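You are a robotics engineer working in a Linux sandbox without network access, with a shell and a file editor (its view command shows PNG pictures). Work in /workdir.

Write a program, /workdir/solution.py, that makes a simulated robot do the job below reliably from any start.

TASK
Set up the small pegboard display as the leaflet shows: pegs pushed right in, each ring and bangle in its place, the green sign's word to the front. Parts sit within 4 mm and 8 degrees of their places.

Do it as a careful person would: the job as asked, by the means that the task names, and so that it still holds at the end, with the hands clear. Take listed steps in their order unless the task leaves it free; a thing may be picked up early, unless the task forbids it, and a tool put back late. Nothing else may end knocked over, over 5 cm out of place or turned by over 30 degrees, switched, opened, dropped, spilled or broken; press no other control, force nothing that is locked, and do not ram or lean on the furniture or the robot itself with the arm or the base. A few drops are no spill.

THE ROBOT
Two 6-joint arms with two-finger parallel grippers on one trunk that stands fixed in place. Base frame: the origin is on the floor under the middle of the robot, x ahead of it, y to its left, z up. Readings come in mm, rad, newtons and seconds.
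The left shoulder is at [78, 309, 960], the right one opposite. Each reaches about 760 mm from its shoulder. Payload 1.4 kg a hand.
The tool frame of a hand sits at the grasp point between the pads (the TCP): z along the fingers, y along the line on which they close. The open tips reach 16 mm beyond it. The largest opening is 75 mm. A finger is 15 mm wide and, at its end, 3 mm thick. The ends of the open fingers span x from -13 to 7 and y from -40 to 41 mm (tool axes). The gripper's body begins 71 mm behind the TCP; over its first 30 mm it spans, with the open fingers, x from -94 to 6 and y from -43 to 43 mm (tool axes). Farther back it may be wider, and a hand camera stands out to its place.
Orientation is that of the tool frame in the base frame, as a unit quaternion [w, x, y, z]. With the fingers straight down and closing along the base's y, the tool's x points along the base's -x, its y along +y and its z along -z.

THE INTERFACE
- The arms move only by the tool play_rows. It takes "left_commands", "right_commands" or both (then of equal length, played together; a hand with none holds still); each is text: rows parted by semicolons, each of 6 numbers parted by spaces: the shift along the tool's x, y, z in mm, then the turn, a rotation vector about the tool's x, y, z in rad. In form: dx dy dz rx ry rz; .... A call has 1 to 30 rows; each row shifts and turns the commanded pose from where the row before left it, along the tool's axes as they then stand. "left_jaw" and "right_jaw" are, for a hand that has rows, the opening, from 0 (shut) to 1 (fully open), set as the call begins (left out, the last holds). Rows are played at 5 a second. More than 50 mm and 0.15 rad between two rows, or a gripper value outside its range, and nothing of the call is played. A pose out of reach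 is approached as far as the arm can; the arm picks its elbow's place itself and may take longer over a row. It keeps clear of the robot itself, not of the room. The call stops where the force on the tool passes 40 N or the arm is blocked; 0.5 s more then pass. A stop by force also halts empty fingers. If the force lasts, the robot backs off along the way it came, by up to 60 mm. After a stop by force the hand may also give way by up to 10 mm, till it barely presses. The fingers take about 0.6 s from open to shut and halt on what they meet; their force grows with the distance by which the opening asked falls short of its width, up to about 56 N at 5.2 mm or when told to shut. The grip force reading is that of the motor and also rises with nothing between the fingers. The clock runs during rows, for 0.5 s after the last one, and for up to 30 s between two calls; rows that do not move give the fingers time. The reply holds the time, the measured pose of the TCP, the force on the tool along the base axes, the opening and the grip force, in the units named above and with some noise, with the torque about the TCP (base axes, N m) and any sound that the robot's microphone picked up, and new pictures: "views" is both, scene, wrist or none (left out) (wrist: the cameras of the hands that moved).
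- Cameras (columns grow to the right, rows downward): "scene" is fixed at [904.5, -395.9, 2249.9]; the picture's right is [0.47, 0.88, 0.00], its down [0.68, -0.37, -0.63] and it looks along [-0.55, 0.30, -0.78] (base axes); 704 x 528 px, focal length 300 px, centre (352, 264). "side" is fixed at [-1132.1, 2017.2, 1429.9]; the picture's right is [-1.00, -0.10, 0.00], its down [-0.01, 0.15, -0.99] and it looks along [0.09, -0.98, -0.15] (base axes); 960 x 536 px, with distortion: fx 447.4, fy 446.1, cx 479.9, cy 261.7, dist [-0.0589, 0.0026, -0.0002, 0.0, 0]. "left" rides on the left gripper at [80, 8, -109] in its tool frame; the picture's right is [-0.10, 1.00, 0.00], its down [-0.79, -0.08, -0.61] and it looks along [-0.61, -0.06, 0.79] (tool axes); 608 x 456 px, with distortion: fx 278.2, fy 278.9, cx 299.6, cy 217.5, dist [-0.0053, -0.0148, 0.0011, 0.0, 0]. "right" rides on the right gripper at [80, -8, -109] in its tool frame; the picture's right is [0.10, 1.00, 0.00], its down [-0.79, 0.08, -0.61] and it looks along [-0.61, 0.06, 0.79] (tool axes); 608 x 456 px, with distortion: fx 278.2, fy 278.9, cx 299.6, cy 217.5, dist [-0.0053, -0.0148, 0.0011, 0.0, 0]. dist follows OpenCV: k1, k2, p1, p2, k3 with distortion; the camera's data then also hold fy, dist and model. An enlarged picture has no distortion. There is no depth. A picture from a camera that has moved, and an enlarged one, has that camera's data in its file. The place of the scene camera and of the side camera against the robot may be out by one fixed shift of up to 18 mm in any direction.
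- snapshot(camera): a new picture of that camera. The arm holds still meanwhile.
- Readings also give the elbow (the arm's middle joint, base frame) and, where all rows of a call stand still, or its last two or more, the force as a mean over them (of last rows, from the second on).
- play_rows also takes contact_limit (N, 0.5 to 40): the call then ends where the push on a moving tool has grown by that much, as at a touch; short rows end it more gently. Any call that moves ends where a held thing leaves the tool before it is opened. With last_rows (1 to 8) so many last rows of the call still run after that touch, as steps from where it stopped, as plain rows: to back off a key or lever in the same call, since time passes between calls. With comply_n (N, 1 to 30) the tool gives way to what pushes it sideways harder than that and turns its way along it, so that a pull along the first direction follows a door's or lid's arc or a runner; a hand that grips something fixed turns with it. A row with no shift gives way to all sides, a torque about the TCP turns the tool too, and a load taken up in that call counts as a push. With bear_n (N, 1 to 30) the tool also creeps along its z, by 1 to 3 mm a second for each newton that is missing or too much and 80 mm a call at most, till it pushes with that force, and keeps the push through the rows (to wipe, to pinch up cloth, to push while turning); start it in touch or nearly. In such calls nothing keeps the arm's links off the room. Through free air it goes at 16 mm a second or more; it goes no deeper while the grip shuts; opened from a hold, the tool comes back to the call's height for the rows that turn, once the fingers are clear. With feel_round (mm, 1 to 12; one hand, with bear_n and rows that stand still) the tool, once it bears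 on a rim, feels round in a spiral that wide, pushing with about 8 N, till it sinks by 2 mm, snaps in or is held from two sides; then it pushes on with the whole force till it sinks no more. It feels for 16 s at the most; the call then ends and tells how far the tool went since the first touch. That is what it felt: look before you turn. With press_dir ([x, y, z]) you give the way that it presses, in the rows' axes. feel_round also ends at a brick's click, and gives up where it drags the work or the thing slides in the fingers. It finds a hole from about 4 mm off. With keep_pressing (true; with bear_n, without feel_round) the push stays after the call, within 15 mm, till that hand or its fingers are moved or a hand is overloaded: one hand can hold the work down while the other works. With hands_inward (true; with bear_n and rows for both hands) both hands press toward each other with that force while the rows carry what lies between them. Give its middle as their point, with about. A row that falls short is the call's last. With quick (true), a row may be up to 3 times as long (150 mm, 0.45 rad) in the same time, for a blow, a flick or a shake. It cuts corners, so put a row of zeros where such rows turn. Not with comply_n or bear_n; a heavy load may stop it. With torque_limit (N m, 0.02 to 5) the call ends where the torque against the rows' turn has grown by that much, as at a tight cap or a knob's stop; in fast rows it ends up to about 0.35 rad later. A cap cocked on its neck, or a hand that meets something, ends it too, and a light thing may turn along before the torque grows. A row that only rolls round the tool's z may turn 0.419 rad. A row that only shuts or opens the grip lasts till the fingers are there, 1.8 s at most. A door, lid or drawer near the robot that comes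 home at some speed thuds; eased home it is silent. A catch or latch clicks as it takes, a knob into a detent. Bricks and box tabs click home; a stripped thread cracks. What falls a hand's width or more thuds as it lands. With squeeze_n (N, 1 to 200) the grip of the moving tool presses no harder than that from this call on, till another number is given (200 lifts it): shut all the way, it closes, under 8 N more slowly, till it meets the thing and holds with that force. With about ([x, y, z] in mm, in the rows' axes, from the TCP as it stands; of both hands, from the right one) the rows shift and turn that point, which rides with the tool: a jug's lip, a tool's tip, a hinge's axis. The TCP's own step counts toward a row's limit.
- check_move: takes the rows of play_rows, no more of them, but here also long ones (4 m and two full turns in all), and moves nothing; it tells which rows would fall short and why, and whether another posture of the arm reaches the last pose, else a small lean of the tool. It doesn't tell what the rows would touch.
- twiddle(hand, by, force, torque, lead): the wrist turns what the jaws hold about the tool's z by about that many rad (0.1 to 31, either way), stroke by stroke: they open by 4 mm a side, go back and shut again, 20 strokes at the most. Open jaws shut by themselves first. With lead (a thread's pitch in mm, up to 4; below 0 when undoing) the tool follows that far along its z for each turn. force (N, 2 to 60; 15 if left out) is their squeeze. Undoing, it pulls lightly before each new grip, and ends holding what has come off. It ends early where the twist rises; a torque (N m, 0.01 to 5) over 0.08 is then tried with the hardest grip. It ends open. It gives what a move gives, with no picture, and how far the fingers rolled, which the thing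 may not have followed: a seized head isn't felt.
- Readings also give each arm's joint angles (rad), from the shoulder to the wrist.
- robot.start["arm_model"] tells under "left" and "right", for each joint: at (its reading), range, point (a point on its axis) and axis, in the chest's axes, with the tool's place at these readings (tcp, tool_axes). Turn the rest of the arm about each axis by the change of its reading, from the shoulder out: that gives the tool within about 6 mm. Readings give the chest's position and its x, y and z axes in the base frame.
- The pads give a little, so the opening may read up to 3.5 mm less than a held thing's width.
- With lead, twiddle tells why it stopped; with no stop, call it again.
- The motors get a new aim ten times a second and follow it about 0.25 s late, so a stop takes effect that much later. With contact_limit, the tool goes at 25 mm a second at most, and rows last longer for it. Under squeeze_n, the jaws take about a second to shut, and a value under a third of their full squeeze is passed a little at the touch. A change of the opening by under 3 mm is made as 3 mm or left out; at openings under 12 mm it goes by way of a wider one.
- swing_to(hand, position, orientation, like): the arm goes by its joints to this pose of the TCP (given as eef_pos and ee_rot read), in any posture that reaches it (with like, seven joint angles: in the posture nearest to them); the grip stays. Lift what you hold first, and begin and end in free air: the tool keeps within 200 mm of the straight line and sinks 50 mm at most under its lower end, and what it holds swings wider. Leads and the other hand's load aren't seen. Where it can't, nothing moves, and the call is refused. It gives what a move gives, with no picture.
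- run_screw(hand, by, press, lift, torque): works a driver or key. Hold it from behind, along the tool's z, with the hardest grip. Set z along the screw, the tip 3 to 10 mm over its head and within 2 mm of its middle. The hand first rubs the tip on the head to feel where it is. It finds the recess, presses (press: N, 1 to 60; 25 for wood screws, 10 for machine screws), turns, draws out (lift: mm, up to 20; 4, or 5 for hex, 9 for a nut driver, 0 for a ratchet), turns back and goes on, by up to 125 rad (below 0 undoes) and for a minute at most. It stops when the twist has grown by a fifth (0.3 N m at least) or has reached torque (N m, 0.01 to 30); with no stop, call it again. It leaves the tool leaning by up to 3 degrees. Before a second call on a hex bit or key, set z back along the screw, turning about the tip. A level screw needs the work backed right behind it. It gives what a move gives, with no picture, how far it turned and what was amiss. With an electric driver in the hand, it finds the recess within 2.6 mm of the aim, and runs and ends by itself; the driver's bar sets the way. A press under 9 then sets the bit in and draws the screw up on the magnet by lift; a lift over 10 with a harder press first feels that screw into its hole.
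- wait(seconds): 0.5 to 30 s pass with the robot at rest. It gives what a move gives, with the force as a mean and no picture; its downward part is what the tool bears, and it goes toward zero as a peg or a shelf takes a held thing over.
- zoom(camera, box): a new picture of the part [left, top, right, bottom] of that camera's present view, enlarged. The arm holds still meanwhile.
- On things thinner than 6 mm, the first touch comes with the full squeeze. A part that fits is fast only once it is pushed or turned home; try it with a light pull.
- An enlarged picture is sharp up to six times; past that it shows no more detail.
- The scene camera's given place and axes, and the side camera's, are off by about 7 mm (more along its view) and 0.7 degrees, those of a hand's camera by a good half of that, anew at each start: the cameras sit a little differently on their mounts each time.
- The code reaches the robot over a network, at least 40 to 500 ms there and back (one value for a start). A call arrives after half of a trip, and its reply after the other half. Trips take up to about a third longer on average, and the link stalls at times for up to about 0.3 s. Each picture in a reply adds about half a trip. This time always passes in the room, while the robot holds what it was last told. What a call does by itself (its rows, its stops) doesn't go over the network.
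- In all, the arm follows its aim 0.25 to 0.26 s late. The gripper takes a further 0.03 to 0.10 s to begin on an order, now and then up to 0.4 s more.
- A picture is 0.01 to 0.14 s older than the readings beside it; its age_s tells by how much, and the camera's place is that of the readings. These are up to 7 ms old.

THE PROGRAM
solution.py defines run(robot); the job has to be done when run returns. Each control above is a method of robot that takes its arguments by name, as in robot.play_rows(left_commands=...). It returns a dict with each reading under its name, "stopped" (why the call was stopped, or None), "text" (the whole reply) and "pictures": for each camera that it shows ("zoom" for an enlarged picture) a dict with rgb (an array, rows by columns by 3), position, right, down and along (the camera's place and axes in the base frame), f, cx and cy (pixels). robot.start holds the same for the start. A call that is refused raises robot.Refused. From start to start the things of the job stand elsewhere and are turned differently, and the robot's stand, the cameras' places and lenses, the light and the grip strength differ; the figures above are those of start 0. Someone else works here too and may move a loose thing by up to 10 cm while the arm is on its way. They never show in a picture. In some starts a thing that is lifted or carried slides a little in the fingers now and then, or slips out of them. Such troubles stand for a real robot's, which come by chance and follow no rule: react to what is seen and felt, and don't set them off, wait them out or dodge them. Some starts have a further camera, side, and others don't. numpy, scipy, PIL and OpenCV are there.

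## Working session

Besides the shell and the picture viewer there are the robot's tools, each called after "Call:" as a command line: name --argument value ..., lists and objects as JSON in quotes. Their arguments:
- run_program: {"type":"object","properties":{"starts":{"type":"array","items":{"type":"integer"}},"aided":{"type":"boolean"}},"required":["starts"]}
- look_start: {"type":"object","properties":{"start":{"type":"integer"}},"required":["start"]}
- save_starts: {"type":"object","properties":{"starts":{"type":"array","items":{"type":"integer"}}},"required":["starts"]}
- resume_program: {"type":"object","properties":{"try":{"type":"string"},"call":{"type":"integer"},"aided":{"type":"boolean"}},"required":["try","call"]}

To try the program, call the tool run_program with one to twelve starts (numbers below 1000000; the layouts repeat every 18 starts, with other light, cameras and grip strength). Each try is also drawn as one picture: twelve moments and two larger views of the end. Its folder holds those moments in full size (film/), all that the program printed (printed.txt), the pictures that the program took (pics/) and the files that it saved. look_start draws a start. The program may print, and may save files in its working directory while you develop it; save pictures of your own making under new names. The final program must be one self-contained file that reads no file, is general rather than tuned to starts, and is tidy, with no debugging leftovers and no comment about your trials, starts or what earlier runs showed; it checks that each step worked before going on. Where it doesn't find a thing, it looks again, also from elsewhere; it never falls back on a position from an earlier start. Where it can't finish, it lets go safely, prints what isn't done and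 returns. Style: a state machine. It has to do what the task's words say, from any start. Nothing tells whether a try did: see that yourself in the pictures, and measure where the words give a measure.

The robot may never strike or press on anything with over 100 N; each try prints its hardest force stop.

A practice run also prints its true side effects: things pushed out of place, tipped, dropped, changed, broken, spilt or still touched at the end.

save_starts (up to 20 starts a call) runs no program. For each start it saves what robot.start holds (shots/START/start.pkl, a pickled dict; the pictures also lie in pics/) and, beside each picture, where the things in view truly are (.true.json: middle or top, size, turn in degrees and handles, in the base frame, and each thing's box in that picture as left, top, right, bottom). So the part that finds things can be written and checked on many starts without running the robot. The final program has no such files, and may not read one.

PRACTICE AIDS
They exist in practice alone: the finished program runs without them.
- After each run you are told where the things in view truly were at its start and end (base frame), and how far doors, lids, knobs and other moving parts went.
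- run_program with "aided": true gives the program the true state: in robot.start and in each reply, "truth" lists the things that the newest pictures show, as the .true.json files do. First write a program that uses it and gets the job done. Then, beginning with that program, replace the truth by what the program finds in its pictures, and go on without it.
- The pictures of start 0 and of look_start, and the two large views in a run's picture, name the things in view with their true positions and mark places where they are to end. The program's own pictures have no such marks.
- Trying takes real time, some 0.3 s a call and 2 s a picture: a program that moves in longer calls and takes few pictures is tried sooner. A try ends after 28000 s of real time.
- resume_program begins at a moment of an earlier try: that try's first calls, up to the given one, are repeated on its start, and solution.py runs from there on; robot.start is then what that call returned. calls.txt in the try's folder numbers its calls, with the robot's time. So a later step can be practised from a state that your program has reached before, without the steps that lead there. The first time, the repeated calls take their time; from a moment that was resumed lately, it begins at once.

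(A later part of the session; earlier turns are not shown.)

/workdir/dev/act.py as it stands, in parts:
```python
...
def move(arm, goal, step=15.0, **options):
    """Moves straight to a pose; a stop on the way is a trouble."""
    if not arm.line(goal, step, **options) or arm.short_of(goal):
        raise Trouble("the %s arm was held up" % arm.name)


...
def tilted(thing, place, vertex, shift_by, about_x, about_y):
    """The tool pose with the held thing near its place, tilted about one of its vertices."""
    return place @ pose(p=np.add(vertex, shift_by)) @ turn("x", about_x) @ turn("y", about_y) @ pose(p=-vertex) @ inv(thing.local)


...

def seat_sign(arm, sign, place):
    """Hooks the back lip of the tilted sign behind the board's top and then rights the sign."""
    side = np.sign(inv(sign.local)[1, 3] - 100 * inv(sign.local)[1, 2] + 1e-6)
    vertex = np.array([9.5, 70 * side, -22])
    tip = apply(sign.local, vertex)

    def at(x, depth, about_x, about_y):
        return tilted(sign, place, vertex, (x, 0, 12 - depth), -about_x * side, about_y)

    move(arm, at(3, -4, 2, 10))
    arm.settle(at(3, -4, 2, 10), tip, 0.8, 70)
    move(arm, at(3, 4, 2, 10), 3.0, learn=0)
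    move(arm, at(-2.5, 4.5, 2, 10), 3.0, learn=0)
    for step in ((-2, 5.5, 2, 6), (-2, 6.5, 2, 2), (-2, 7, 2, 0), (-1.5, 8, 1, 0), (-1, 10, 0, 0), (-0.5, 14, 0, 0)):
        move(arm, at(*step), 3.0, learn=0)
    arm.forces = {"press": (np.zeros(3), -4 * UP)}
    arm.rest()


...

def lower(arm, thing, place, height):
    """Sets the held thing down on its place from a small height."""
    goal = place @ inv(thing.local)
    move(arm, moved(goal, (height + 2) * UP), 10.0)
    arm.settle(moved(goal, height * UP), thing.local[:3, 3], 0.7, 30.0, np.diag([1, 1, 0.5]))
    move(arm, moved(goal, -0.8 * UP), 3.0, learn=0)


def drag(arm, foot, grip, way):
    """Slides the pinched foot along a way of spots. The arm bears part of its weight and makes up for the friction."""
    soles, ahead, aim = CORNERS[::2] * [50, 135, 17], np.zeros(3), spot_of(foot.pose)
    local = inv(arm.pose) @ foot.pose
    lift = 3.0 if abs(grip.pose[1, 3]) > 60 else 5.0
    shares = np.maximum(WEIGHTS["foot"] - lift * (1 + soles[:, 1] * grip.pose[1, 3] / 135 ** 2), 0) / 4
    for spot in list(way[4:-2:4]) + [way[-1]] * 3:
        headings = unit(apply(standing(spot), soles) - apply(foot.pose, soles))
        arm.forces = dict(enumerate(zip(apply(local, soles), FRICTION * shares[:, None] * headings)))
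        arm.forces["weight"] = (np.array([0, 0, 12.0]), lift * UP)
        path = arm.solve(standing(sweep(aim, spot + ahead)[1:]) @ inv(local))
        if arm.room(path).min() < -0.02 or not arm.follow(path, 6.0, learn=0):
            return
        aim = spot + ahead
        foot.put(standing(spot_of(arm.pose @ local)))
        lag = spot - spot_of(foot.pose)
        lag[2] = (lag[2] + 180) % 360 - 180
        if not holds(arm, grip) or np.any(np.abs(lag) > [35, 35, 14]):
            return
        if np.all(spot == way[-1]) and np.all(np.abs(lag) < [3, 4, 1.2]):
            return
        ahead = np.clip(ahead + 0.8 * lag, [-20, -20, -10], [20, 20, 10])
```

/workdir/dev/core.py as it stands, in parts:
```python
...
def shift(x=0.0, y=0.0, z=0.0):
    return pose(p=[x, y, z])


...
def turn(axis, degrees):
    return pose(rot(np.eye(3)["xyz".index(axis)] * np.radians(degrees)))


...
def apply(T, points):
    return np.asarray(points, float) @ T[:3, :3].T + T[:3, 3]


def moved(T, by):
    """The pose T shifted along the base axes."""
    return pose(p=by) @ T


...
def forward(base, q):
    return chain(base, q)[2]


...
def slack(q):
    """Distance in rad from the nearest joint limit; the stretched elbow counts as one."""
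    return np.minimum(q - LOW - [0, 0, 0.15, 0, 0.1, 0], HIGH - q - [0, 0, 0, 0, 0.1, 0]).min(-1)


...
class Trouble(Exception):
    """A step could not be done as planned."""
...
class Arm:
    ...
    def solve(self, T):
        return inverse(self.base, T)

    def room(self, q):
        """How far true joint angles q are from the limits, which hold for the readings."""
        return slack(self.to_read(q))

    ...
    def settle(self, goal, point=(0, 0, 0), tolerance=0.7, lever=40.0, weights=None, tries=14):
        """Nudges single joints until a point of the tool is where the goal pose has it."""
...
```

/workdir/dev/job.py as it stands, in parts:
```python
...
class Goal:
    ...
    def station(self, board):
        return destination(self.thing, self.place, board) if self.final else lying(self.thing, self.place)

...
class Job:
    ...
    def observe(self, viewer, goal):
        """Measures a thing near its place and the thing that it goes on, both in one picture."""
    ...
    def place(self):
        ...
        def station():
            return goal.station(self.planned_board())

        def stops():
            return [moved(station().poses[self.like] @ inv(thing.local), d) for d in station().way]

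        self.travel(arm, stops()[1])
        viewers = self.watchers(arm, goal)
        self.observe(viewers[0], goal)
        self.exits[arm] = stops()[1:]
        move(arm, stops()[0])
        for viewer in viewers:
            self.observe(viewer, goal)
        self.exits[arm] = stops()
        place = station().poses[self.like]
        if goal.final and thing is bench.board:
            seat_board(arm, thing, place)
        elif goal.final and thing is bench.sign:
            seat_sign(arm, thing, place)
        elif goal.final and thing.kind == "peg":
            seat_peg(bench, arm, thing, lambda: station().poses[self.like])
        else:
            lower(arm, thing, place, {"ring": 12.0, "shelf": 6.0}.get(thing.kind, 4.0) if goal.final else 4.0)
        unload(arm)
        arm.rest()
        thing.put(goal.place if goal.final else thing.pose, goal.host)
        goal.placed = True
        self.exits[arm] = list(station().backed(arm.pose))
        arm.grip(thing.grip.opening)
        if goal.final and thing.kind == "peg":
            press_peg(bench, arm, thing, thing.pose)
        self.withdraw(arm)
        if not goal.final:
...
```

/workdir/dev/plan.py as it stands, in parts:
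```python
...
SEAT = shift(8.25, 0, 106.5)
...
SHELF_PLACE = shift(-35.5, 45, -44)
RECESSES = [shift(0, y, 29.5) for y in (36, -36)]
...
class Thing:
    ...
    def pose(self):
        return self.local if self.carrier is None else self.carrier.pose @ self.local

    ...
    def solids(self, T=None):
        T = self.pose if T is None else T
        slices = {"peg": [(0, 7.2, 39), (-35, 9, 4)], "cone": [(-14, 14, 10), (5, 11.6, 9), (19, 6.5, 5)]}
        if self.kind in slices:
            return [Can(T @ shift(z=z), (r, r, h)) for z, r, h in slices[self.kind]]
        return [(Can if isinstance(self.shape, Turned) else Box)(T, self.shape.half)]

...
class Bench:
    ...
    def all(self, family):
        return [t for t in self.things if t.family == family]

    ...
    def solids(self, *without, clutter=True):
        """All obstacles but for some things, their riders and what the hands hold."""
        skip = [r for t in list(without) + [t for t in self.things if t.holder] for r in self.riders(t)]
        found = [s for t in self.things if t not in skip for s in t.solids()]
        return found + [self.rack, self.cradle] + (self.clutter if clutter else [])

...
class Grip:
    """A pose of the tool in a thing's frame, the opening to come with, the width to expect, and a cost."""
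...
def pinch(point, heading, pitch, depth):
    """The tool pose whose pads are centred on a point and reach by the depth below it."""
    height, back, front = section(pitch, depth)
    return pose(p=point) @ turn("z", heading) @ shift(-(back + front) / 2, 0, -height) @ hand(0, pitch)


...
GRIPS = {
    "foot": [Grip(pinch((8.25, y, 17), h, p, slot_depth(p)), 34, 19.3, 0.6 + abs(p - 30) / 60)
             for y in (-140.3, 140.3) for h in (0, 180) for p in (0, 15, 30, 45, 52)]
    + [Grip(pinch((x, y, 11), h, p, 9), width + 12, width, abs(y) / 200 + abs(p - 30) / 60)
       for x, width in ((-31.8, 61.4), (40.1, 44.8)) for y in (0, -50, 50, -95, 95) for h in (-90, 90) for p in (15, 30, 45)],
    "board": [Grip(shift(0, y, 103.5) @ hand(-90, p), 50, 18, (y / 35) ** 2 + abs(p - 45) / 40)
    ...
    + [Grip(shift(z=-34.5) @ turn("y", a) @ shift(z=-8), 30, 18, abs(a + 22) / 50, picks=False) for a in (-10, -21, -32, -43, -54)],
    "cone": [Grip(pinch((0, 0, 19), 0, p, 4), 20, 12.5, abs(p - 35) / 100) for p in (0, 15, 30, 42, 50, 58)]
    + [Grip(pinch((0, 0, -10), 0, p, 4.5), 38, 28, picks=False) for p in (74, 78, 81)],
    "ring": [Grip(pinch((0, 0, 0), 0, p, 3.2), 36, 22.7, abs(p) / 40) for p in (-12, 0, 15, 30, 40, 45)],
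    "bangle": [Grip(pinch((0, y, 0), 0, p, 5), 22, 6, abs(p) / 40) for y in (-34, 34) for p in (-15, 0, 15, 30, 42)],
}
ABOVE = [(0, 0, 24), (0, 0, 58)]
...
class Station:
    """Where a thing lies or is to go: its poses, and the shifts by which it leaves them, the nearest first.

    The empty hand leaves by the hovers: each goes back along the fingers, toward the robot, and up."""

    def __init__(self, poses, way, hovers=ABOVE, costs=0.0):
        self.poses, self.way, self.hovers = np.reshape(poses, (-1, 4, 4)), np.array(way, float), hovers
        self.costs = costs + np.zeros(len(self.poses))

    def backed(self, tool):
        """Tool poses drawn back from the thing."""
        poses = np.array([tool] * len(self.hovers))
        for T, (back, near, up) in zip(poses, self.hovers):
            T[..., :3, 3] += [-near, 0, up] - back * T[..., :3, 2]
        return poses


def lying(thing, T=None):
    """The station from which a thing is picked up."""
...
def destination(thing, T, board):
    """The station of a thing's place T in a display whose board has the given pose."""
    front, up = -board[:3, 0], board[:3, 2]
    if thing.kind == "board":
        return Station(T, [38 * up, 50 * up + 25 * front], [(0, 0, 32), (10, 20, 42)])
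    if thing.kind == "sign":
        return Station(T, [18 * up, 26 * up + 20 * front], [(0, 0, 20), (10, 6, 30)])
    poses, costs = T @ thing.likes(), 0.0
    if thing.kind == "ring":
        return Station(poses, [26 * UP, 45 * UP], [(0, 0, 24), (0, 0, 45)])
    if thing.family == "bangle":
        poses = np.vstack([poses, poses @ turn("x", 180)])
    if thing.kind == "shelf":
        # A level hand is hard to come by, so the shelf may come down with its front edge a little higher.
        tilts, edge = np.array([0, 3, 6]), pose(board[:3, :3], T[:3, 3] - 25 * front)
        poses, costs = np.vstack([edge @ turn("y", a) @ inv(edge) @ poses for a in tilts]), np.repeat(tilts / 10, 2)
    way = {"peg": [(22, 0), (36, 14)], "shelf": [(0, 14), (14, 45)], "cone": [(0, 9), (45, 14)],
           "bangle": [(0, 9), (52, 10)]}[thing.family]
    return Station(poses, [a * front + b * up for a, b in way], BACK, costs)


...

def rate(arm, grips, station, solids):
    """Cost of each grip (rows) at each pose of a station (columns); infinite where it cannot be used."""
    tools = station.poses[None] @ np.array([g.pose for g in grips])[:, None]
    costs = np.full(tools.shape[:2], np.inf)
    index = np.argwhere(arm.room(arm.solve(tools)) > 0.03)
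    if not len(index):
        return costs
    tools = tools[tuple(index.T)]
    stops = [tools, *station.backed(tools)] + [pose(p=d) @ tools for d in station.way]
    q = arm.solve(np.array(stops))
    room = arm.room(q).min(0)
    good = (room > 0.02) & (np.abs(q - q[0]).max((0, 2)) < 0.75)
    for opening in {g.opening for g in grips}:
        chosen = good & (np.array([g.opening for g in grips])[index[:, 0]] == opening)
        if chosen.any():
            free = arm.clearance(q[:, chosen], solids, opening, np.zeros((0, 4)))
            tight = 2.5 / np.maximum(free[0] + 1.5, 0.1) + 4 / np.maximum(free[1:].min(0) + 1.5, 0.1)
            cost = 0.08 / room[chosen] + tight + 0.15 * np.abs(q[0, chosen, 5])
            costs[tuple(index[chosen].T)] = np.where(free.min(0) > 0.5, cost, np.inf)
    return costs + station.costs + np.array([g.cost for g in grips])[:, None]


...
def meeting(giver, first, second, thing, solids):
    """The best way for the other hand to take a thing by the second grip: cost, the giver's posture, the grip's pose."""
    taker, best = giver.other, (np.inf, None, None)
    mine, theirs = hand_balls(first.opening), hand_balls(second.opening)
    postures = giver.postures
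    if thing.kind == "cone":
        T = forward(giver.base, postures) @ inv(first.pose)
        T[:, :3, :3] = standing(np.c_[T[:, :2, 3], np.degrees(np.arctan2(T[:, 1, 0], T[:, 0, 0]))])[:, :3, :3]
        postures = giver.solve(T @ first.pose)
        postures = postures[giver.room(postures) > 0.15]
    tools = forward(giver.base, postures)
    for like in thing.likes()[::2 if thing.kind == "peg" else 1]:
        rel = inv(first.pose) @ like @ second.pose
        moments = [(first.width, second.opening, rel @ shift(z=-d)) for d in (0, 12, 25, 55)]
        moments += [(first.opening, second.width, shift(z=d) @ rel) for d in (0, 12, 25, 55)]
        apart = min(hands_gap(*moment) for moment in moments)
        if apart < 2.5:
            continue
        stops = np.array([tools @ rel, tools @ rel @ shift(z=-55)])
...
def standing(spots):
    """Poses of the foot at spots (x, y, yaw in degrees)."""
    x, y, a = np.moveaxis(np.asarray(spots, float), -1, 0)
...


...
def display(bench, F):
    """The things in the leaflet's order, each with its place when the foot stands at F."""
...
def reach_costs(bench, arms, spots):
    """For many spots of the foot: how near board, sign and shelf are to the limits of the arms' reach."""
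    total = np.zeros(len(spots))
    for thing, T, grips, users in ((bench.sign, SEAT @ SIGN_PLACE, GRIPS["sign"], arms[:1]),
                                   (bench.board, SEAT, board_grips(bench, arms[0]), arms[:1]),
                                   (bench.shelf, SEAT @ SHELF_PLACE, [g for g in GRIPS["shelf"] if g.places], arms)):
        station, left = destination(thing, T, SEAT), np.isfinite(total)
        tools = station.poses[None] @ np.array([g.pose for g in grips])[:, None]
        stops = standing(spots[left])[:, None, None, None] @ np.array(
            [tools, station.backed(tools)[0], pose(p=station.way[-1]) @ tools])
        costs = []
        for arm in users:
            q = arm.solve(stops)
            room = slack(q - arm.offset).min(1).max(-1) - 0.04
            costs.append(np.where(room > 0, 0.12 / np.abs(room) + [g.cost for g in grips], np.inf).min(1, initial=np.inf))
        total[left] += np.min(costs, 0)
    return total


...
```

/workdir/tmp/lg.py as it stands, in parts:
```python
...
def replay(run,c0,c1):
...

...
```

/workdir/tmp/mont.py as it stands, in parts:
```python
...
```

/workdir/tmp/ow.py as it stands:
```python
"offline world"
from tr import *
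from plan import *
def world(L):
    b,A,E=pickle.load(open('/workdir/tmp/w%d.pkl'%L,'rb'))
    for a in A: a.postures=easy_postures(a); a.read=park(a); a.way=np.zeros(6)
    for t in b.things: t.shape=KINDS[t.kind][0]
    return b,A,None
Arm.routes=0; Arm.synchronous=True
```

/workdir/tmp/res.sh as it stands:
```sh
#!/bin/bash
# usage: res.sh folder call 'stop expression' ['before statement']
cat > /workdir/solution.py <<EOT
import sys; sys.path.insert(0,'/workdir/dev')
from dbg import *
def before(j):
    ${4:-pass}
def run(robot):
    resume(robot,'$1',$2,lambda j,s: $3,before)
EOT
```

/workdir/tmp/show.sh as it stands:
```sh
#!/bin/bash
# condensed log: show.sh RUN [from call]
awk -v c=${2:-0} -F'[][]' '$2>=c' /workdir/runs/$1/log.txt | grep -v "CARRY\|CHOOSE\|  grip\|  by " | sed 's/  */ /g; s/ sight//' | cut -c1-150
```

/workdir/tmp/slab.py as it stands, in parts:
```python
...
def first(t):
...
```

```bash
cd /workdir; export OMP_NUM_THREADS=1 OPENBLAS_NUM_THREADS=1; cat tmp/dryA.txt | tail -n +6; pkill -f dry.py; python3 - <<'E'
s=open('dev/plan.py').read()
s=s.replace('''    The empty hand leaves by the hovers: each goes back along the fingers, toward the robot, and up."""

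    def __init__(self, poses, way, hovers=ABOVE, costs=0.0):
        self.poses, self.way, self.hovers = np.reshape(poses, (-1, 4, 4)), np.array(way, float), hovers
        self.costs = costs + np.zeros(len(self.poses))
''','''    The empty hand leaves by the hovers: each goes back along the fingers, toward the robot, and up.
    A thing that is put in aslant also passes through a tilt."""

    def __init__(self, poses, way, hovers=ABOVE, costs=0.0, tilt=None):
        self.poses, self.way, self.hovers = np.reshape(poses, (-1, 4, 4)), np.array(way, float), hovers
        self.costs, self.tilts = costs + np.zeros(len(self.poses)), [] if tilt is None else [tilt]

    def stops(self, tool):
        """All poses through which a tool passes, its pose at the station first."""
        return np.array([tool, *self.backed(tool)] + [T @ tool for T in [pose(p=d) for d in self.way] + self.tilts])
''')
s=s.replace('''        return Station(T, [38 * up, 50 * up + 25 * front], [(0, 0, 32), (10, 20, 42)])
''','''        tilt = T @ shift(z=-82) @ turn("x", -3) @ turn("y", -10) @ shift(z=117) @ inv(T)
        return Station(T, [38 * up, 50 * up + 25 * front], [(0, 0, 32), (10, 20, 42)], tilt=tilt)
''')
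s=s.replace('''        return Station(T, [18 * up, 26 * up + 20 * front], [(0, 0, 20), (10, 6, 30)])
''','''        tilt = T @ shift(z=-6) @ turn("y", -10) @ shift(z=22) @ inv(T)
        return Station(T, [18 * up, 26 * up + 20 * front], [(0, 0, 20), (10, 6, 30)], tilt=tilt)
''')
s=s.replace('''    stops = [tools, *station.backed(tools)] + [pose(p=d) @ tools for d in station.way]
    q = arm.solve(np.array(stops))
''','''    q = arm.solve(station.stops(tools))
''')
s=s.replace('''            cost = 0.08 / room[chosen] + tight + 0.15 * np.abs(q[0, chosen, 5])
''','''            cost = 0.08 / room[chosen] + tight + 0.15 * np.abs(q[0, chosen, 5]) + stretch(q[0, chosen])
''')
s=s.replace('''def rate(arm, grips, station, solids):''','''def stretch(q):
    """Cost of a nearly straight elbow, with which small moves turn out badly."""
    return 3 * np.maximum(1.0 - q[..., 2], 0)


def rate(arm, grips, station, solids):''')
s=s.replace('''        stops = standing(spots[left])[:, None, None, None] @ np.array(
            [tools, station.backed(tools)[0], pose(p=station.way[-1]) @ tools])
''','''        stops = standing(spots[left])[:, None, None, None] @ station.stops(tools)[[0, 1, -2, -1]]
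''')
s=s.replace('''            room = slack(q - arm.offset).min(1).max(-1) - 0.04
            costs.append(np.where(room > 0, 0.12 / np.abs(room) + [g.cost for g in grips], np.inf).min(1, initial=np.inf))
''','''            room = slack(q - arm.offset).min(1) - 0.04
            cost = 0.12 / np.abs(room) + stretch(q[:, 0]) + station.costs + np.array([[g.cost] for g in grips])
            costs.append(np.where(room > 0, cost, np.inf).min((1, 2), initial=np.inf))
''')
s=s.replace('''36, 22.7, abs(p) / 40) for p in (-12, 0, 15, 30, 40, 45)]''','''36, 22.7, abs(p - 25) / 40) for p in (-12, 0, 15, 25, 35, 45)]''')
s=s.replace('''22, 6, abs(p) / 40) for y in''','''22, 6, abs(p - 15) / 50) for y in''')
open('dev/plan.py','w').write(s)

s=open('dev/act.py').read()
old=s[s.index("def seat_sign"):s.index("    arm.forces = {\"press\": (np.zeros(3), -4 * UP)}")]
new='''def seat_sign(arm, sign, place):
    """Lays the front lip of the tilted sign against the board's face and then rights the sign."""
    side = np.sign(inv(sign.local)[1, 3] - 100 * inv(sign.local)[1, 2] + 1e-6)
    vertex = np.array([-9.5, 70 * side, -22])
    tip = apply(sign.local, vertex)

    def at(x, depth, about_x, about_y):
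        return tilted(sign, place, vertex, (x, 0, 12 - depth), -about_x * side, -about_y)

    move(arm, at(-3, -4, 2, 10))
    arm.settle(at(-3, -4, 2, 10), tip, 0.8, 70)
    move(arm, at(-3, 4, 2, 10), 3.0, learn=0)
    move(arm, at(2.5, 4.5, 2, 10), 3.0, learn=0)
    for step in ((2, 5.5, 2, 6), (2, 6.5, 2, 2), (2, 7, 2, 0), (1.5, 8, 1, 0), (1, 10, 0, 0), (0.5, 14, 0, 0)):
        move(arm, at(*step), 3.0, learn=0)
'''
s=s.replace(old,new)
old=s[s.index("def lower("):s.index("def drag(")]
new='''def lower(arm, thing, place, height, end=-0.8):
    """Centres the held thing at a height over its place and brings it down to the end height."""
    goal = place @ inv(thing.local)
    move(arm, moved(goal, (height + 2) * UP), 10.0)
    if arm.settle(moved(goal, height * UP), thing.local[:3, 3], 0.7, 30.0, np.diag([1, 1, 0.5])) > 2.5:
        raise Trouble("the %s does not come to rest over its place" % thing.kind)
    move(arm, moved(goal, end * UP), 3.0, learn=0)


'''
s=s.replace(old,new)
open('dev/act.py','w').write(s)

s=open('dev/job.py').read()
s=s.replace('''        for viewer in viewers:
            self.observe(viewer, goal)
        self.exits[arm] = stops()
''','''        for _ in range(3):
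            for viewer in viewers:
                self.observe(viewer, goal)
            if np.linalg.norm(thing.pose[:3, 3] - (stops()[0] @ thing.local)[:3, 3]) < 4.0:
                break
            arm.settle(stops()[0], thing.local[:3, 3], 1.5, 30.0)
        self.exits[arm] = stops()
''')
s=s.replace('''        else:
            lower(arm, thing, place, {"ring": 12.0, "shelf": 6.0}.get(thing.kind, 4.0) if goal.final else 4.0)
''','''        elif goal.final and thing.kind == "ring":
            lower(arm, thing, place, 20.0, 8.0)
        else:
            lower(arm, thing, place, 6.0 if goal.final and thing is bench.shelf else 4.0)
''')
open('dev/job.py','w').write(s)
E
ls runs/052_start11/marks | sort -n | tr '\n' ' '
cd tmp; (nohup python3 dry.py 2 9 11 13 0 1 3 4 5 > dryA.txt 2>&1 &) ; cd ..;  bash tmp/res.sh 052_start11 691 'G.robot.n>1200 or (j.step.troubles>2)' "j.step.troubles=0"
```

```text
661.pkl 663.pkl 677.pkl 679.pkl 684.pkl 685.pkl 691.pkl 704.pkl 706.pkl 720.pkl 723.pkl 
```

Call:
resume_program --try "052_start11" --call 691 --aided true

```text
start 11: the program ran to its end; ended at 1368 s after 72 calls; force stops 0; side effects: none; picture: runs/053_start11/film.png
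truly, at the start (base frame, mm): display foot middle [450.0, 3.0, 757.0], turned -82.0 degrees; small pegboard middle [411.0, 299.0, 865.0], turned -1.0 degrees; display peg middle [274.0, 115.0, 759.0], turned -80.0 degrees; display peg middle [281.0, 77.0, 759.0], turned -80.0 degrees; display peg middle [287.0, 42.0, 759.0], turned -80.0 degrees; display peg middle [293.0, 6.0, 759.0], turned -80.0 degrees; display peg middle [299.0, -29.0, 759.0], turned -80.0 degrees; display peg middle [305.0, -65.0, 759.0], turned -80.0 degrees; ring shelf middle [329.0, 209.0, 748.0], turned 176.0 degrees; ring cone middle [557.0, -225.0, 764.0], turned -105.0 degrees; wide band ring middle [506.0, -228.0, 744.0], turned -66.0 degrees; ring cone middle [440.0, -259.0, 764.0], turned -94.0 degrees; wide band ring middle [421.0, -189.0, 744.0], turned -80.0 degrees; resin bangle middle [321.0, -277.0, 748.0], turned -101.0 degrees; resin bangle middle [210.0, -152.0, 748.0], turned -103.0 degrees; resin bangle middle [209.0, -289.0, 748.0], turned -86.0 degrees
truly, at the end (base frame, mm): display foot middle [481.0, -16.0, 757.0], turned -76.0 degrees; small pegboard middle [488.0, -15.0, 864.0], turned -76.0 degrees; display peg middle [479.0, -110.0, 945.0], turned 102.0 degrees; display peg middle [480.0, -109.0, 855.0], turned 104.0 degrees; display peg middle [435.0, 64.0, 945.0], turned 106.0 degrees; display peg middle [459.0, -23.0, 809.0], turned 121.0 degrees; display peg middle [437.0, 65.0, 809.0], turned 120.0 degrees; display peg middle [457.0, -23.0, 945.0], turned 106.0 degrees; ring shelf middle [444.0, 19.0, 817.0], turned -76.0 degrees; ring cone middle [572.0, -224.0, 751.0], turned -84.0 degrees; wide band ring middle [587.0, -223.0, 751.0], turned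 -84.0 degrees; ring cone middle [433.0, 53.0, 847.0], turned 86.0 degrees; wide band ring middle [431.0, 52.0, 857.0], turned 141.0 degrees; resin bangle middle [321.0, -277.0, 748.0], turned -101.0 degrees; resin bangle middle [210.0, -152.0, 748.0], turned -103.0 degrees; resin bangle middle [209.0, -289.0, 748.0], turned -86.0 degrees
pick: the cone is not where it was
check: the cone is not where it was
check: the cone is not where it was
check: the cone is not where it was
```

```bash
cd /workdir; bash tmp/show.sh 053_start11; cat tmp/dryA.txt; ls runs/053_start11/*.jpg | tr '\n' ' '
```

```text
[691] PICK ring 28s
[695] ring sup 0.99 n 137 d [-2.1 0.9 0.2] [0.2 0.1 0. ] err [ 0.2 0.8 -0.4]
[698] ring sup 0.98 n 134 d [-0.1 -0.4 0.2] [ 0.2 -0. -0. ] err [ 0.1 0.4 -0.1]
[700] settle 1.13 in 1
[705] ring held sup 0.92 n 75 d [ 0. 0.8 -0.1] [-0.2 -0.4 0. ] err [0.5 0.7 0. ]
[705] PLACE ring 40s
[708] cone sup 0.99 n 93 d [ 1.1 1.1 -0.3] [ 0.7 -0.3 1.3] err [-0.5 1.6 -0.1]
[708] ring held sup 0.97 n 75 d [ 0.2 0.1 -0.2] [ 0.2 0.3 -0.1] err [ 0.3 1.1 -1. ]
[711] cone sup 1.00 n 89 d [ 0.4 -0.9 -0.1] [ 0.1 -0.2 0.1] err [-0.1 0.7 -0.2]
[711] ring held sup 0.97 n 75 d [-0. -0. 0.1] [ 0. -0. -0.] err [ 1.2 0.6 -0.5]
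[714] settle 0.38 in 2
[719] CHECK ring 55s
[721] cone sup 1.00 n 65 d [0.1 0.1 0.4] [-0.1 -0.1 -0.3] err [0. 0.8 0.2]
[721] ring sup 0.97 n 107 d [ 0.8 -0. -0.8] [ 0.2 -0.4 0. ] err [ 1.5 0.8 -0.6]
[721] misfit 1.1 mm 0.4 deg [ 0.75 -0.03 -0.82]
[721] PICK cone 56s
[725] cone sup 1.00 n 71 d [-0.7 1. 0. ] [ 0. -0. 0.1] err [-0.7 1.8 0.2]
[728] cone sup 0.98 n 97 d [-0.2 -0.3 -0.3] [0. 0.1 0.1] err [-0.9 1.5 -0.2]
[732] settle 0.67 in 3
[734] TROUBLE the cone is not where it was ['pick']
[734] RECOVER cone 71s
[736] SEARCH cone 72s
[742] CHECK ring 80s
[745] cone FAILED sup 0.25 n 75 d [-3. 0.5 0.1] [ 0. -0. -0.] err [-7. -1.2 13.1]
[745] TROUBLE the cone is not where it was ['check', 'observe']
[745] misfit 1.1 mm 0.4 deg [ 0.75 -0.03 -0.82]
[745] RECOVER ring 84s
[745] SEARCH ring 84s
[751] CHECK ring 92s
[754] cone FAILED sup 0.28 n 82 d [-0.1 3.2 0.5] [ 0.1 0. -0. ] err [-12.7 0.9 14.2]
[754] TROUBLE the cone is not where it was ['check', 'observe']
[754] misfit 1.1 mm 0.4 deg [ 0.75 -0.03 -0.82]
[754] RECOVER ring 96s
[754] SEARCH ring 96s
[760] CHECK ring 103s
[763] cone FAILED sup 0.24 n 78 d [-5.4 -2.4 0.4] [-0.2 0. 0.1] err [-7.6 -2.1 13.9]
[763] TROUBLE the cone is not where it was ['check', 'observe']
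[763] misfit 1.1 mm 0.4 deg [ 0.75 -0.03 -0.82]
[763] RECOVER ring 107s
L2 | board:l3 | peg:r2 > | peg:r2 > | peg:r2 > | peg:r2 > | peg:r2 > | peg:r2 > | shelf:r6 > | ring:r3 | cone:l2 (PICK 14s) > | ring:r3 | cone:r3 > | orange:r6 | teal:r0 | pink:l3 | purple:r5 | sign:l4 [464, 156] 54s
runs/053_start11/s0695.jpg runs/053_start11/s0698.jpg runs/053_start11/s0705.jpg runs/053_start11/s0708.jpg runs/053_start11/s0711.jpg runs/053_start11/s0721.jpg runs/053_start11/s0725.jpg runs/053_start11/s0728.jpg runs/053_start11/s0745.jpg runs/053_start11/s0754.jpg runs/053_start11/s0763.jpg 
```

```bash
cd /workdir; export OMP_NUM_THREADS=1 OPENBLAS_NUM_THREADS=1; grep "grip\| by" runs/05[13]_start11/log.txt; python3 tmp/mont.py tmp/m.jpg 3 0.7 runs/053_start11/s0{725,728,745}.jpg runs/051_start11/s06{36,39,46}.jpg; cd tmp; python3 - <<'E'
from lg import *
for e,j in replay('053_start11',728,735):
    a=j.arms[1]; print(e['n'],e['name'],a.read.round(2),a.pose[:3,3].round(1),a.force.round(0),a.gap,[(x['centre']) for x in e['r'].get('truth') or [] if 'cone' in x['name']],{k:v for k,v in e['kw'].items() if 'comm' not in k})
print(a.pose.round(2),j.step.thing.pose[:3,3])
for g in GRIPS['cone']: print(g.pose[:3,3].round(1),g.pose[:3,2].round(2))
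E
```

```text
runs/051_start11/log.txt:[610]   grip right 21.2
runs/051_start11/log.txt:[612]   by right 1
runs/051_start11/log.txt:[642]   grip right 10.2
runs/051_start11/log.txt:[644]   by right 3
runs/051_start11/log.txt:[658]   grip left 27.0
runs/053_start11/log.txt:[701]   grip right 20.6
runs/053_start11/log.txt:[703]   by right 3
runs/053_start11/log.txt:[733]   grip right 0.0
728 zoom [ 0.18  0.51  1.99 -0.2   1.66  0.09] [ 532.4 -236.3  823.8] [ 1.  0. -1.] 19.6 [[557.0, -225.0, 764.0], [433.0, 53.0, 847.0]] {'camera': 'right', 'box': [182, 0, 428, 184]}
729 play_rows [ 0.18  0.57  2.01 -0.27  1.65  0.09] [ 530.7 -235.6  798.9] [-2. -0.  3.] 19.6 [[557.0, -225.0, 764.0], [433.0, 53.0, 847.0]] {}
730 play_rows [ 0.18  0.58  2.01 -0.28  1.65  0.09] [ 531.  -236.2  796. ] [-5. -1.  2.] 19.6 [[557.0, -225.0, 764.0], [433.0, 53.0, 847.0]] {}
731 play_rows [ 0.18  0.58  2.01 -0.28  1.65  0.09] [ 531.3 -236.1  796.3] [-1. -1.  2.] 19.6 [[557.0, -225.0, 764.0], [433.0, 53.0, 847.0]] {}
732 play_rows [ 0.18  0.58  2.01 -0.28  1.65  0.09] [ 530.8 -235.9  795.1] [-1.  1.  1.] 19.6 [[557.0, -225.0, 764.0], [433.0, 53.0, 847.0]] {}
733 play_rows [ 0.18  0.58  2.01 -0.29  1.66  0.09] [ 534.4 -235.8  799.7] [-0.  0.  0.] 0.0 [[572.0, -224.0, 751.0], [433.0, 53.0, 847.0]] {'squeeze_n': 200, 'right_jaw': 0.0}
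734 play_rows [ 0.18  0.57  2.01 -0.29  1.66  0.09] [ 534.7 -235.7  800.1] [-1. -0.  0.] 20.0 [[572.0, -224.0, 751.0], [433.0, 53.0, 847.0]] {'squeeze_n': 200, 'right_jaw': 0.26666666666666666}
735 play_rows [ 0.18  0.53  2.   -0.21  1.66  0.09] [ 528.  -236.2  812.9] [-2.  0. -4.] 20.0 [[572.0, -224.0, 751.0], [433.0, 53.0, 847.0]] {}
[[  -0.73   -0.01    0.68  527.97]
 [  -0.01    1.      0.01 -236.2 ]
 [  -0.68    0.     -0.73  812.93]
 [   0.      0.      0.      1.  ]] [ 539.65 -235.97  773.37]
[-1.6  0.  31. ] [ 0.  0. -1.]
[-4.2  0.  32. ] [ 0.26  0.   -0.97]
[-5.1  0.  31.9] [ 0.5   0.   -0.87]
[-6.7  0.  30.9] [ 0.67  0.   -0.74]
[-7.7  0.  29.9] [ 0.77  0.   -0.64]
[-8.4  0.  28.6] [ 0.85  0.   -0.53]
[-6.5  0.  -4.3] [ 0.96  0.   -0.28]
[-6.9  0.  -5.3] [ 0.98  0.   -0.21]
[-7.2  0.  -6.1] [ 0.99  0.   -0.16]
```

View /workdir/tmp/m.jpg

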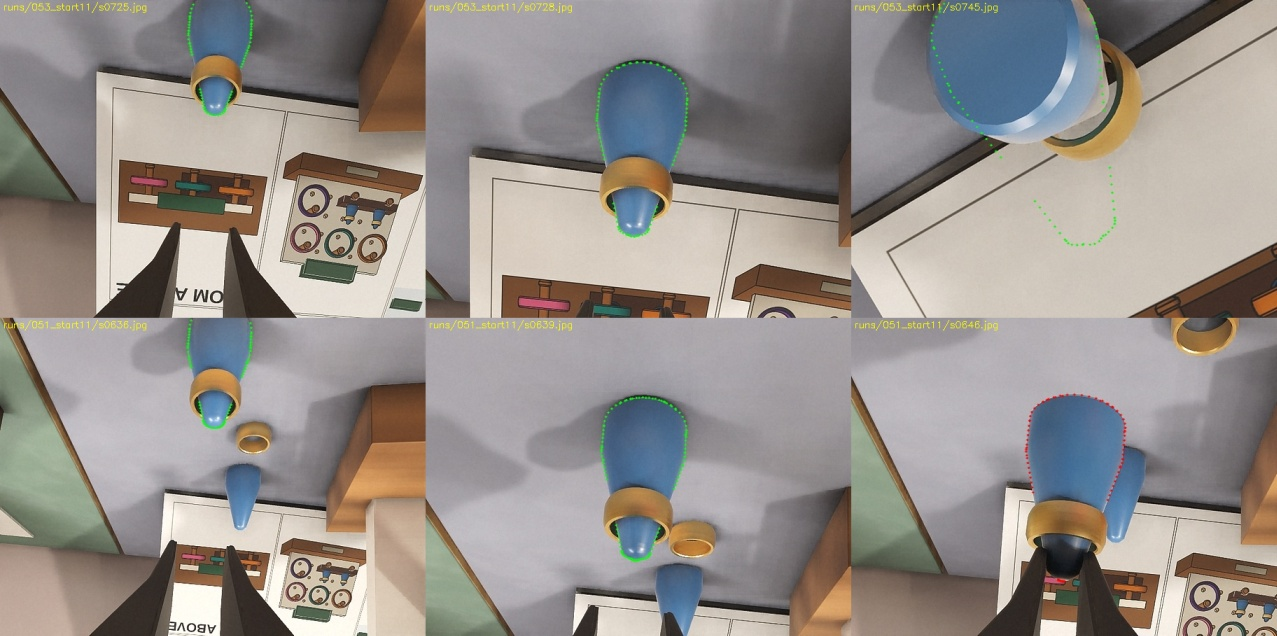

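```bash
cd /workdir/tmp; export OMP_NUM_THREADS=1 OPENBLAS_NUM_THREADS=1; cat > t5.py <<'E'
from ow import *
np.set_printoptions(precision=1,suppress=True,linewidth=170)
b,A,_=world(2)
P_=(-46,-42,-38,-34,-30,-25,-20)
grips=[Grip(pinch((0,0,-14),0,p,4.5),38,28) for p in P_]
cone=b.all('cone')[0]
print('pick',[rate(a,grips,lying(c),b.solids(c)).min(1) for a in A for c in b.all('cone')])
for spot in ([480,-16,14],[519,-43,12],[530,60,16],[560,-60,15],[540,0,24]):
  F=standing(spot); solids=b.foot.solids(F)+[b.rack,b.cradle]+b.clutter
  for th,T in display(b,F):
    if th.kind=='cone':
        st=destination(th,T,F@SEAT)
        r=[rate(a,grips,st,solids) for a in A]
        print(spot,[x.min(1) for x in r],[x.min(0).argmin()*15 for x in r])
    solids+=th.solids(T)
E
python3 t5.py; cat dryA.txt
```

```text
pick [array([inf, inf, inf, 1.9, 1. , 0.8, 0.8]), array([inf, inf, inf, inf, inf, inf, inf]), array([inf, 1.5, 1.1, 0.8, 0.6, 0.6, 0.6]), array([inf, 0.9, 0.9, 0.9, 0.9, 0.9, 0.9])]
[480, -16, 14] [array([1.3, 1.3, 1.4, 1.7, 2.3, inf, inf]), array([2. , 1.9, 2.2, inf, inf, inf, inf])] [np.int64(195), np.int64(150)]
[480, -16, 14] [array([1.6, 1.7, 2.2, inf, inf, inf, inf]), array([inf, inf, inf, inf, inf, inf, inf])] [np.int64(195), np.int64(0)]
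[519, -43, 12] [array([1.5, 1.4, 1.5, 1.7, 2.4, inf, inf]), array([2.6, 2.3, 2.3, inf, inf, inf, inf])] [np.int64(195), np.int64(135)]
[519, -43, 12] [array([1.6, 1.7, 2.3, inf, inf, inf, inf]), array([inf, inf, inf, inf, inf, inf, inf])] [np.int64(195), np.int64(0)]
[530, 60, 16] [array([1.6, 1.4, 1.4, 1.6, 2.3, inf, inf]), array([3.2, 4.3, inf, inf, inf, inf, inf])] [np.int64(210), np.int64(150)]
[530, 60, 16] [array([1.8, 1.6, 2.4, inf, inf, inf, inf]), array([inf, inf, inf, inf, inf, inf, inf])] [np.int64(210), np.int64(0)]
[560, -60, 15] [array([1.4, 1.4, 1.5, 2.3, inf, inf, inf]), array([2.8, 2.2, 2. , inf, inf, inf, inf])] [np.int64(195), np.int64(135)]
[560, -60, 15] [array([inf, inf, inf, inf, inf, inf, inf]), array([inf, inf, inf, inf, inf, inf, inf])] [np.int64(0), np.int64(0)]
[540, 0, 24] [array([1.3, 1.2, 1.3, 2.2, 3.2, inf, inf]), array([2.9, 2.4, 2.1, inf, inf, inf, inf])] [np.int64(195), np.int64(135)]
[540, 0, 24] [array([1.6, 1.6, 2. , inf, inf, inf, inf]), array([inf, inf, inf, inf, inf, inf, inf])] [np.int64(180), np.int64(0)]
L2 | board:l3 | peg:r2 > | peg:r2 > | peg:r2 > | peg:r2 > | peg:r2 > | peg:r2 > | shelf:r6 > | ring:r3 | cone:l2 (PICK 14s) > | ring:r3 | cone:r3 > | orange:r6 | teal:r0 | pink:l3 | purple:r5 | sign:l4 [464, 156] 54s
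L9 (PREPARE 9s) slide[507.0, -75.0, 20.0] | ~cone:r3 (PICK 14s) (CARRY 15s) rest[496, 128] | board:l6 | peg:r2 > | peg:r3 > | peg:r3 > | peg:r2 > | peg:r2 > | peg:r2 > | shelf:r7 > | ring:r3 | cone:l3 > | ring:r4 | cone:l2 (PICK 11s) > | orange:l3 | teal:r0 | pink:r0 | purple:r0 | sign:l4 [500, 166] 89s
```

```bash
cd /workdir; export OMP_NUM_THREADS=1 OPENBLAS_NUM_THREADS=1; cat tmp/dryA.txt | tail -n +3; pkill -f dry.py; python3 - <<'E'
s=open('dev/plan.py').read()
old=s[s.index('    "cone": [Grip(pinch((0, 0, 19)'):s.index('    "ring": [Grip')]
new='''    "cone": [Grip(pinch((0, 0, -14.5), 0, p, 4.5), 40, 28, abs(abs(p) - 36) / 100) for p in (-42, -39, -36, -30, -20, 15, 30, 44)],
'''
s=s.replace(old,new)
old=s[s.index('    postures = giver.postures\n'):s.index('    tools = forward(giver.base, postures)')]
s=s.replace(old,'    postures = giver.postures\n')
s=s.replace('''                                   (bench.shelf, SEAT @ SHELF_PLACE, [g for g in GRIPS["shelf"] if g.places], arms)):''','''                                   (bench.all("cone")[0], SEAT @ SHELF_PLACE @ RECESSES[1], GRIPS["cone"][:2], arms[:1]),
                                   (bench.shelf, SEAT @ SHELF_PLACE, [g for g in GRIPS["shelf"] if g.places], arms)):''')
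s=s.replace("how near board, sign and shelf are","how near sign, board, cone and shelf are")
s=s.replace('"cone": [(0, 9), (45, 14)]','"cone": [(0, 9), (32, 11)]')
open('dev/plan.py','w').write(s)
E
cd tmp; (nohup python3 dry.py 2 9 11 13 0 1 3 4 5 > dryA.txt 2>&1 &) ; cd ..; ls runs/053_start11/marks | sort -n | tr '\n' ' ';  bash tmp/res.sh 053_start11 721 'G.robot.n>1200 or (j.step.troubles>2)' "j.step.troubles=0"
```

```text
L11 (PREPARE 12s) slide[477.0, -6.0, 12.0] | board:l2 | peg:r2 > | peg:r2 > | peg:r2 > | peg:r2 > | peg:r2 > | peg:r2 > | shelf:l2 rest[257, 240] | shelf:r10 > | ring:r3 | cone:r3 > | ring:r3 | cone:r3 > | orange:r6 | teal:r0 | pink:l2 | purple:l4 | sign:l3 [492, 165] 67s
691.pkl 703.pkl 705.pkl 719.pkl 721.pkl 734.pkl 736.pkl 742.pkl 745.pkl 751.pkl 754.pkl 760.pkl 763.pkl 
```

Call:
resume_program --try "053_start11" --call 721 --aided true

```text
start 11: the program ran to its end; ended at 1419 s after 72 calls; force stops 0; side effects: none; picture: runs/054_start11/film.png
truly, at the start (base frame, mm): display foot middle [450.0, 3.0, 757.0], turned -82.0 degrees; small pegboard middle [411.0, 299.0, 865.0], turned -1.0 degrees; display peg middle [274.0, 115.0, 759.0], turned -80.0 degrees; display peg middle [281.0, 77.0, 759.0], turned -80.0 degrees; display peg middle [287.0, 42.0, 759.0], turned -80.0 degrees; display peg middle [293.0, 6.0, 759.0], turned -80.0 degrees; display peg middle [299.0, -29.0, 759.0], turned -80.0 degrees; display peg middle [305.0, -65.0, 759.0], turned -80.0 degrees; ring shelf middle [329.0, 209.0, 748.0], turned 176.0 degrees; ring cone middle [557.0, -225.0, 764.0], turned -105.0 degrees; wide band ring middle [506.0, -228.0, 744.0], turned -66.0 degrees; ring cone middle [440.0, -259.0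, 764.0], turned -94.0 degrees; wide band ring middle [421.0, -189.0, 744.0], turned -80.0 degrees; resin bangle middle [321.0, -277.0, 748.0], turned -101.0 degrees; resin bangle middle [210.0, -152.0, 748.0], turned -103.0 degrees; resin bangle middle [209.0, -289.0, 748.0], turned -86.0 degrees
truly, at the end (base frame, mm): display foot middle [481.0, -16.0, 757.0], turned -76.0 degrees; small pegboard middle [488.0, -15.0, 864.0], turned -76.0 degrees; display peg middle [479.0, -110.0, 945.0], turned 102.0 degrees; display peg middle [480.0, -109.0, 855.0], turned 104.0 degrees; display peg middle [435.0, 64.0, 945.0], turned 106.0 degrees; display peg middle [459.0, -23.0, 809.0], turned 121.0 degrees; display peg middle [437.0, 65.0, 809.0], turned 120.0 degrees; display peg middle [457.0, -23.0, 945.0], turned 106.0 degrees; ring shelf middle [444.0, 19.0, 817.0], turned -76.0 degrees; ring cone middle [251.0, 189.0, 764.0], turned -16.0 degrees; wide band ring middle [252.0, 189.0, 774.0], turned -42.0 degrees; ring cone middle [433.0, 53.0, 847.0], turned 86.0 degrees; wide band ring middle [431.0, 52.0, 857.0], turned 141.0 degrees; resin bangle middle [321.0, -277.0, 748.0], turned -101.0 degrees; resin bangle middle [210.0, -152.0, 748.0], turned -103.0 degrees; resin bangle middle [209.0, -289.0, 748.0], turned -86.0 degrees
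pick: the cone is not where it was
check: the cone is not where it was
check: the cone is not where it was
check: the cone is not where it was
```

```bash
cd /workdir; bash tmp/show.sh 054_start11 | head -40; grep " by " runs/054_start11/log.txt; python3 tmp/mont.py tmp/m.jpg 4 0.6 $(ls runs/054_start11/s*.jpg | head -12); cat tmp/dryA.txt
```

```text
[721] PICK cone 28s
[725] cone sup 0.99 n 82 d [-0. 0.6 0. ] [ 0.1 -0.1 0.3] err [-0. 1.4 0.2]
[728] cone sup 0.98 n 96 d [-0.7 -0.4 -0.1] [ 0. -0. 0.1] err [-0.7 1. 0.2]
[732] settle 0.93 in 3
[737] cone held sup 1.00 n 56 d [0.1 0.8 1.2] [-0.2 -0.8 0. ] err [0.9 0.4 0.2]
[737] PLACE cone 51s
[740] cone held sup 1.00 n 57 d [-0.2 0. 0. ] [ 0.1 0.9 -0.1] err [-0.8 0.1 1.9]
[743] cone held sup 1.00 n 55 d [-0.1 0. 0.1] [-0. 0.6 0. ] err [-0.8 0.4 1.6]
[748] settle 0.90 in 5
[750] cone held sup 1.00 n 56 d [-0. -0. 0.1] [ 0. 0.4 -0. ] err [ 0.2 -0.1 1.8]
[753] settle 0.31 in 2
[760] cone sup 1.00 n 83 d [-0.3 0.3 -0.6] [-0.1 0.3 0.4] err [-0.8 0.4 1.3]
[760] PICK cone 81s
[765] cone FAILED sup 0.00 n 37 d [0.1 0.4 0. ] [ 0. 0. -0.] err [-0.7 0.8 1.3]
[765] TROUBLE the cone is not where it was ['pick', 'approach']
[765] RECOVER cone 89s
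[766] SEARCH cone 89s
[772] CHECK ring 99s
[775] cone FAILED sup 0.00 n 70 d [0.7 0.7 0. ] [ 0. 0. -0.] err [1.4 1.4 1.4]
[775] TROUBLE the cone is not where it was ['check', 'observe']
[775] misfit 1.1 mm 0.4 deg [ 0.75 -0.03 -0.82]
[775] RECOVER ring 103s
[775] SEARCH ring 103s
[781] CHECK ring 111s
[784] cone FAILED sup 0.23 n 97 d [0.3 0. 0. ] [ 0.1 0.1 -0.1] err [0.8 0.4 1.6]
[784] TROUBLE the cone is not where it was ['check', 'observe']
[784] misfit 1.1 mm 0.4 deg [ 0.75 -0.03 -0.82]
[784] RECOVER ring 115s
[784] SEARCH ring 115s
[790] CHECK ring 123s
[793] cone FAILED sup 0.00 n 64 d [-0.1 -1.2 0. ] [-0. 0. 0.] err [ 0.6 -0.7 1.3]
[793] TROUBLE the cone is not where it was ['check', 'observe']
[793] misfit 1.1 mm 0.4 deg [ 0.75 -0.03 -0.82]
[793] RECOVER ring 127s
[735]   by right 6
L2 (PREPARE 10s) slide[489.0, -21.0, 8.0] (PREPARE 10s) slide[491.0, -20.0, 8.0] | board:l2 | peg:r2 > | peg:r2 > | peg:r2 > | peg:l2 > | peg:r2 > | peg:r2 > | shelf:r6 > | ring:r3 | cone:r0 | ring:r3 | cone:r2 | orange:r6 | teal:r6 | pink:l3 | purple:r5 | sign:l4 [471, 159] 62s
L9 (PREPARE 9s) slide[508.0, -45.0, 12.0] | board:l3 | peg:r2 > | peg:r3 > | peg:r2 > | peg:r2 > | peg:r2 > | peg:r2 > | shelf:r7 > | ring:r3 | cone:r2 | ring:r5 | cone:r7 rest[370, 114] | cone:l1 | orange:r6 | teal:r0 | pink:r0 | purple:r5 | sign:l4 [477, 161] 53s
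```

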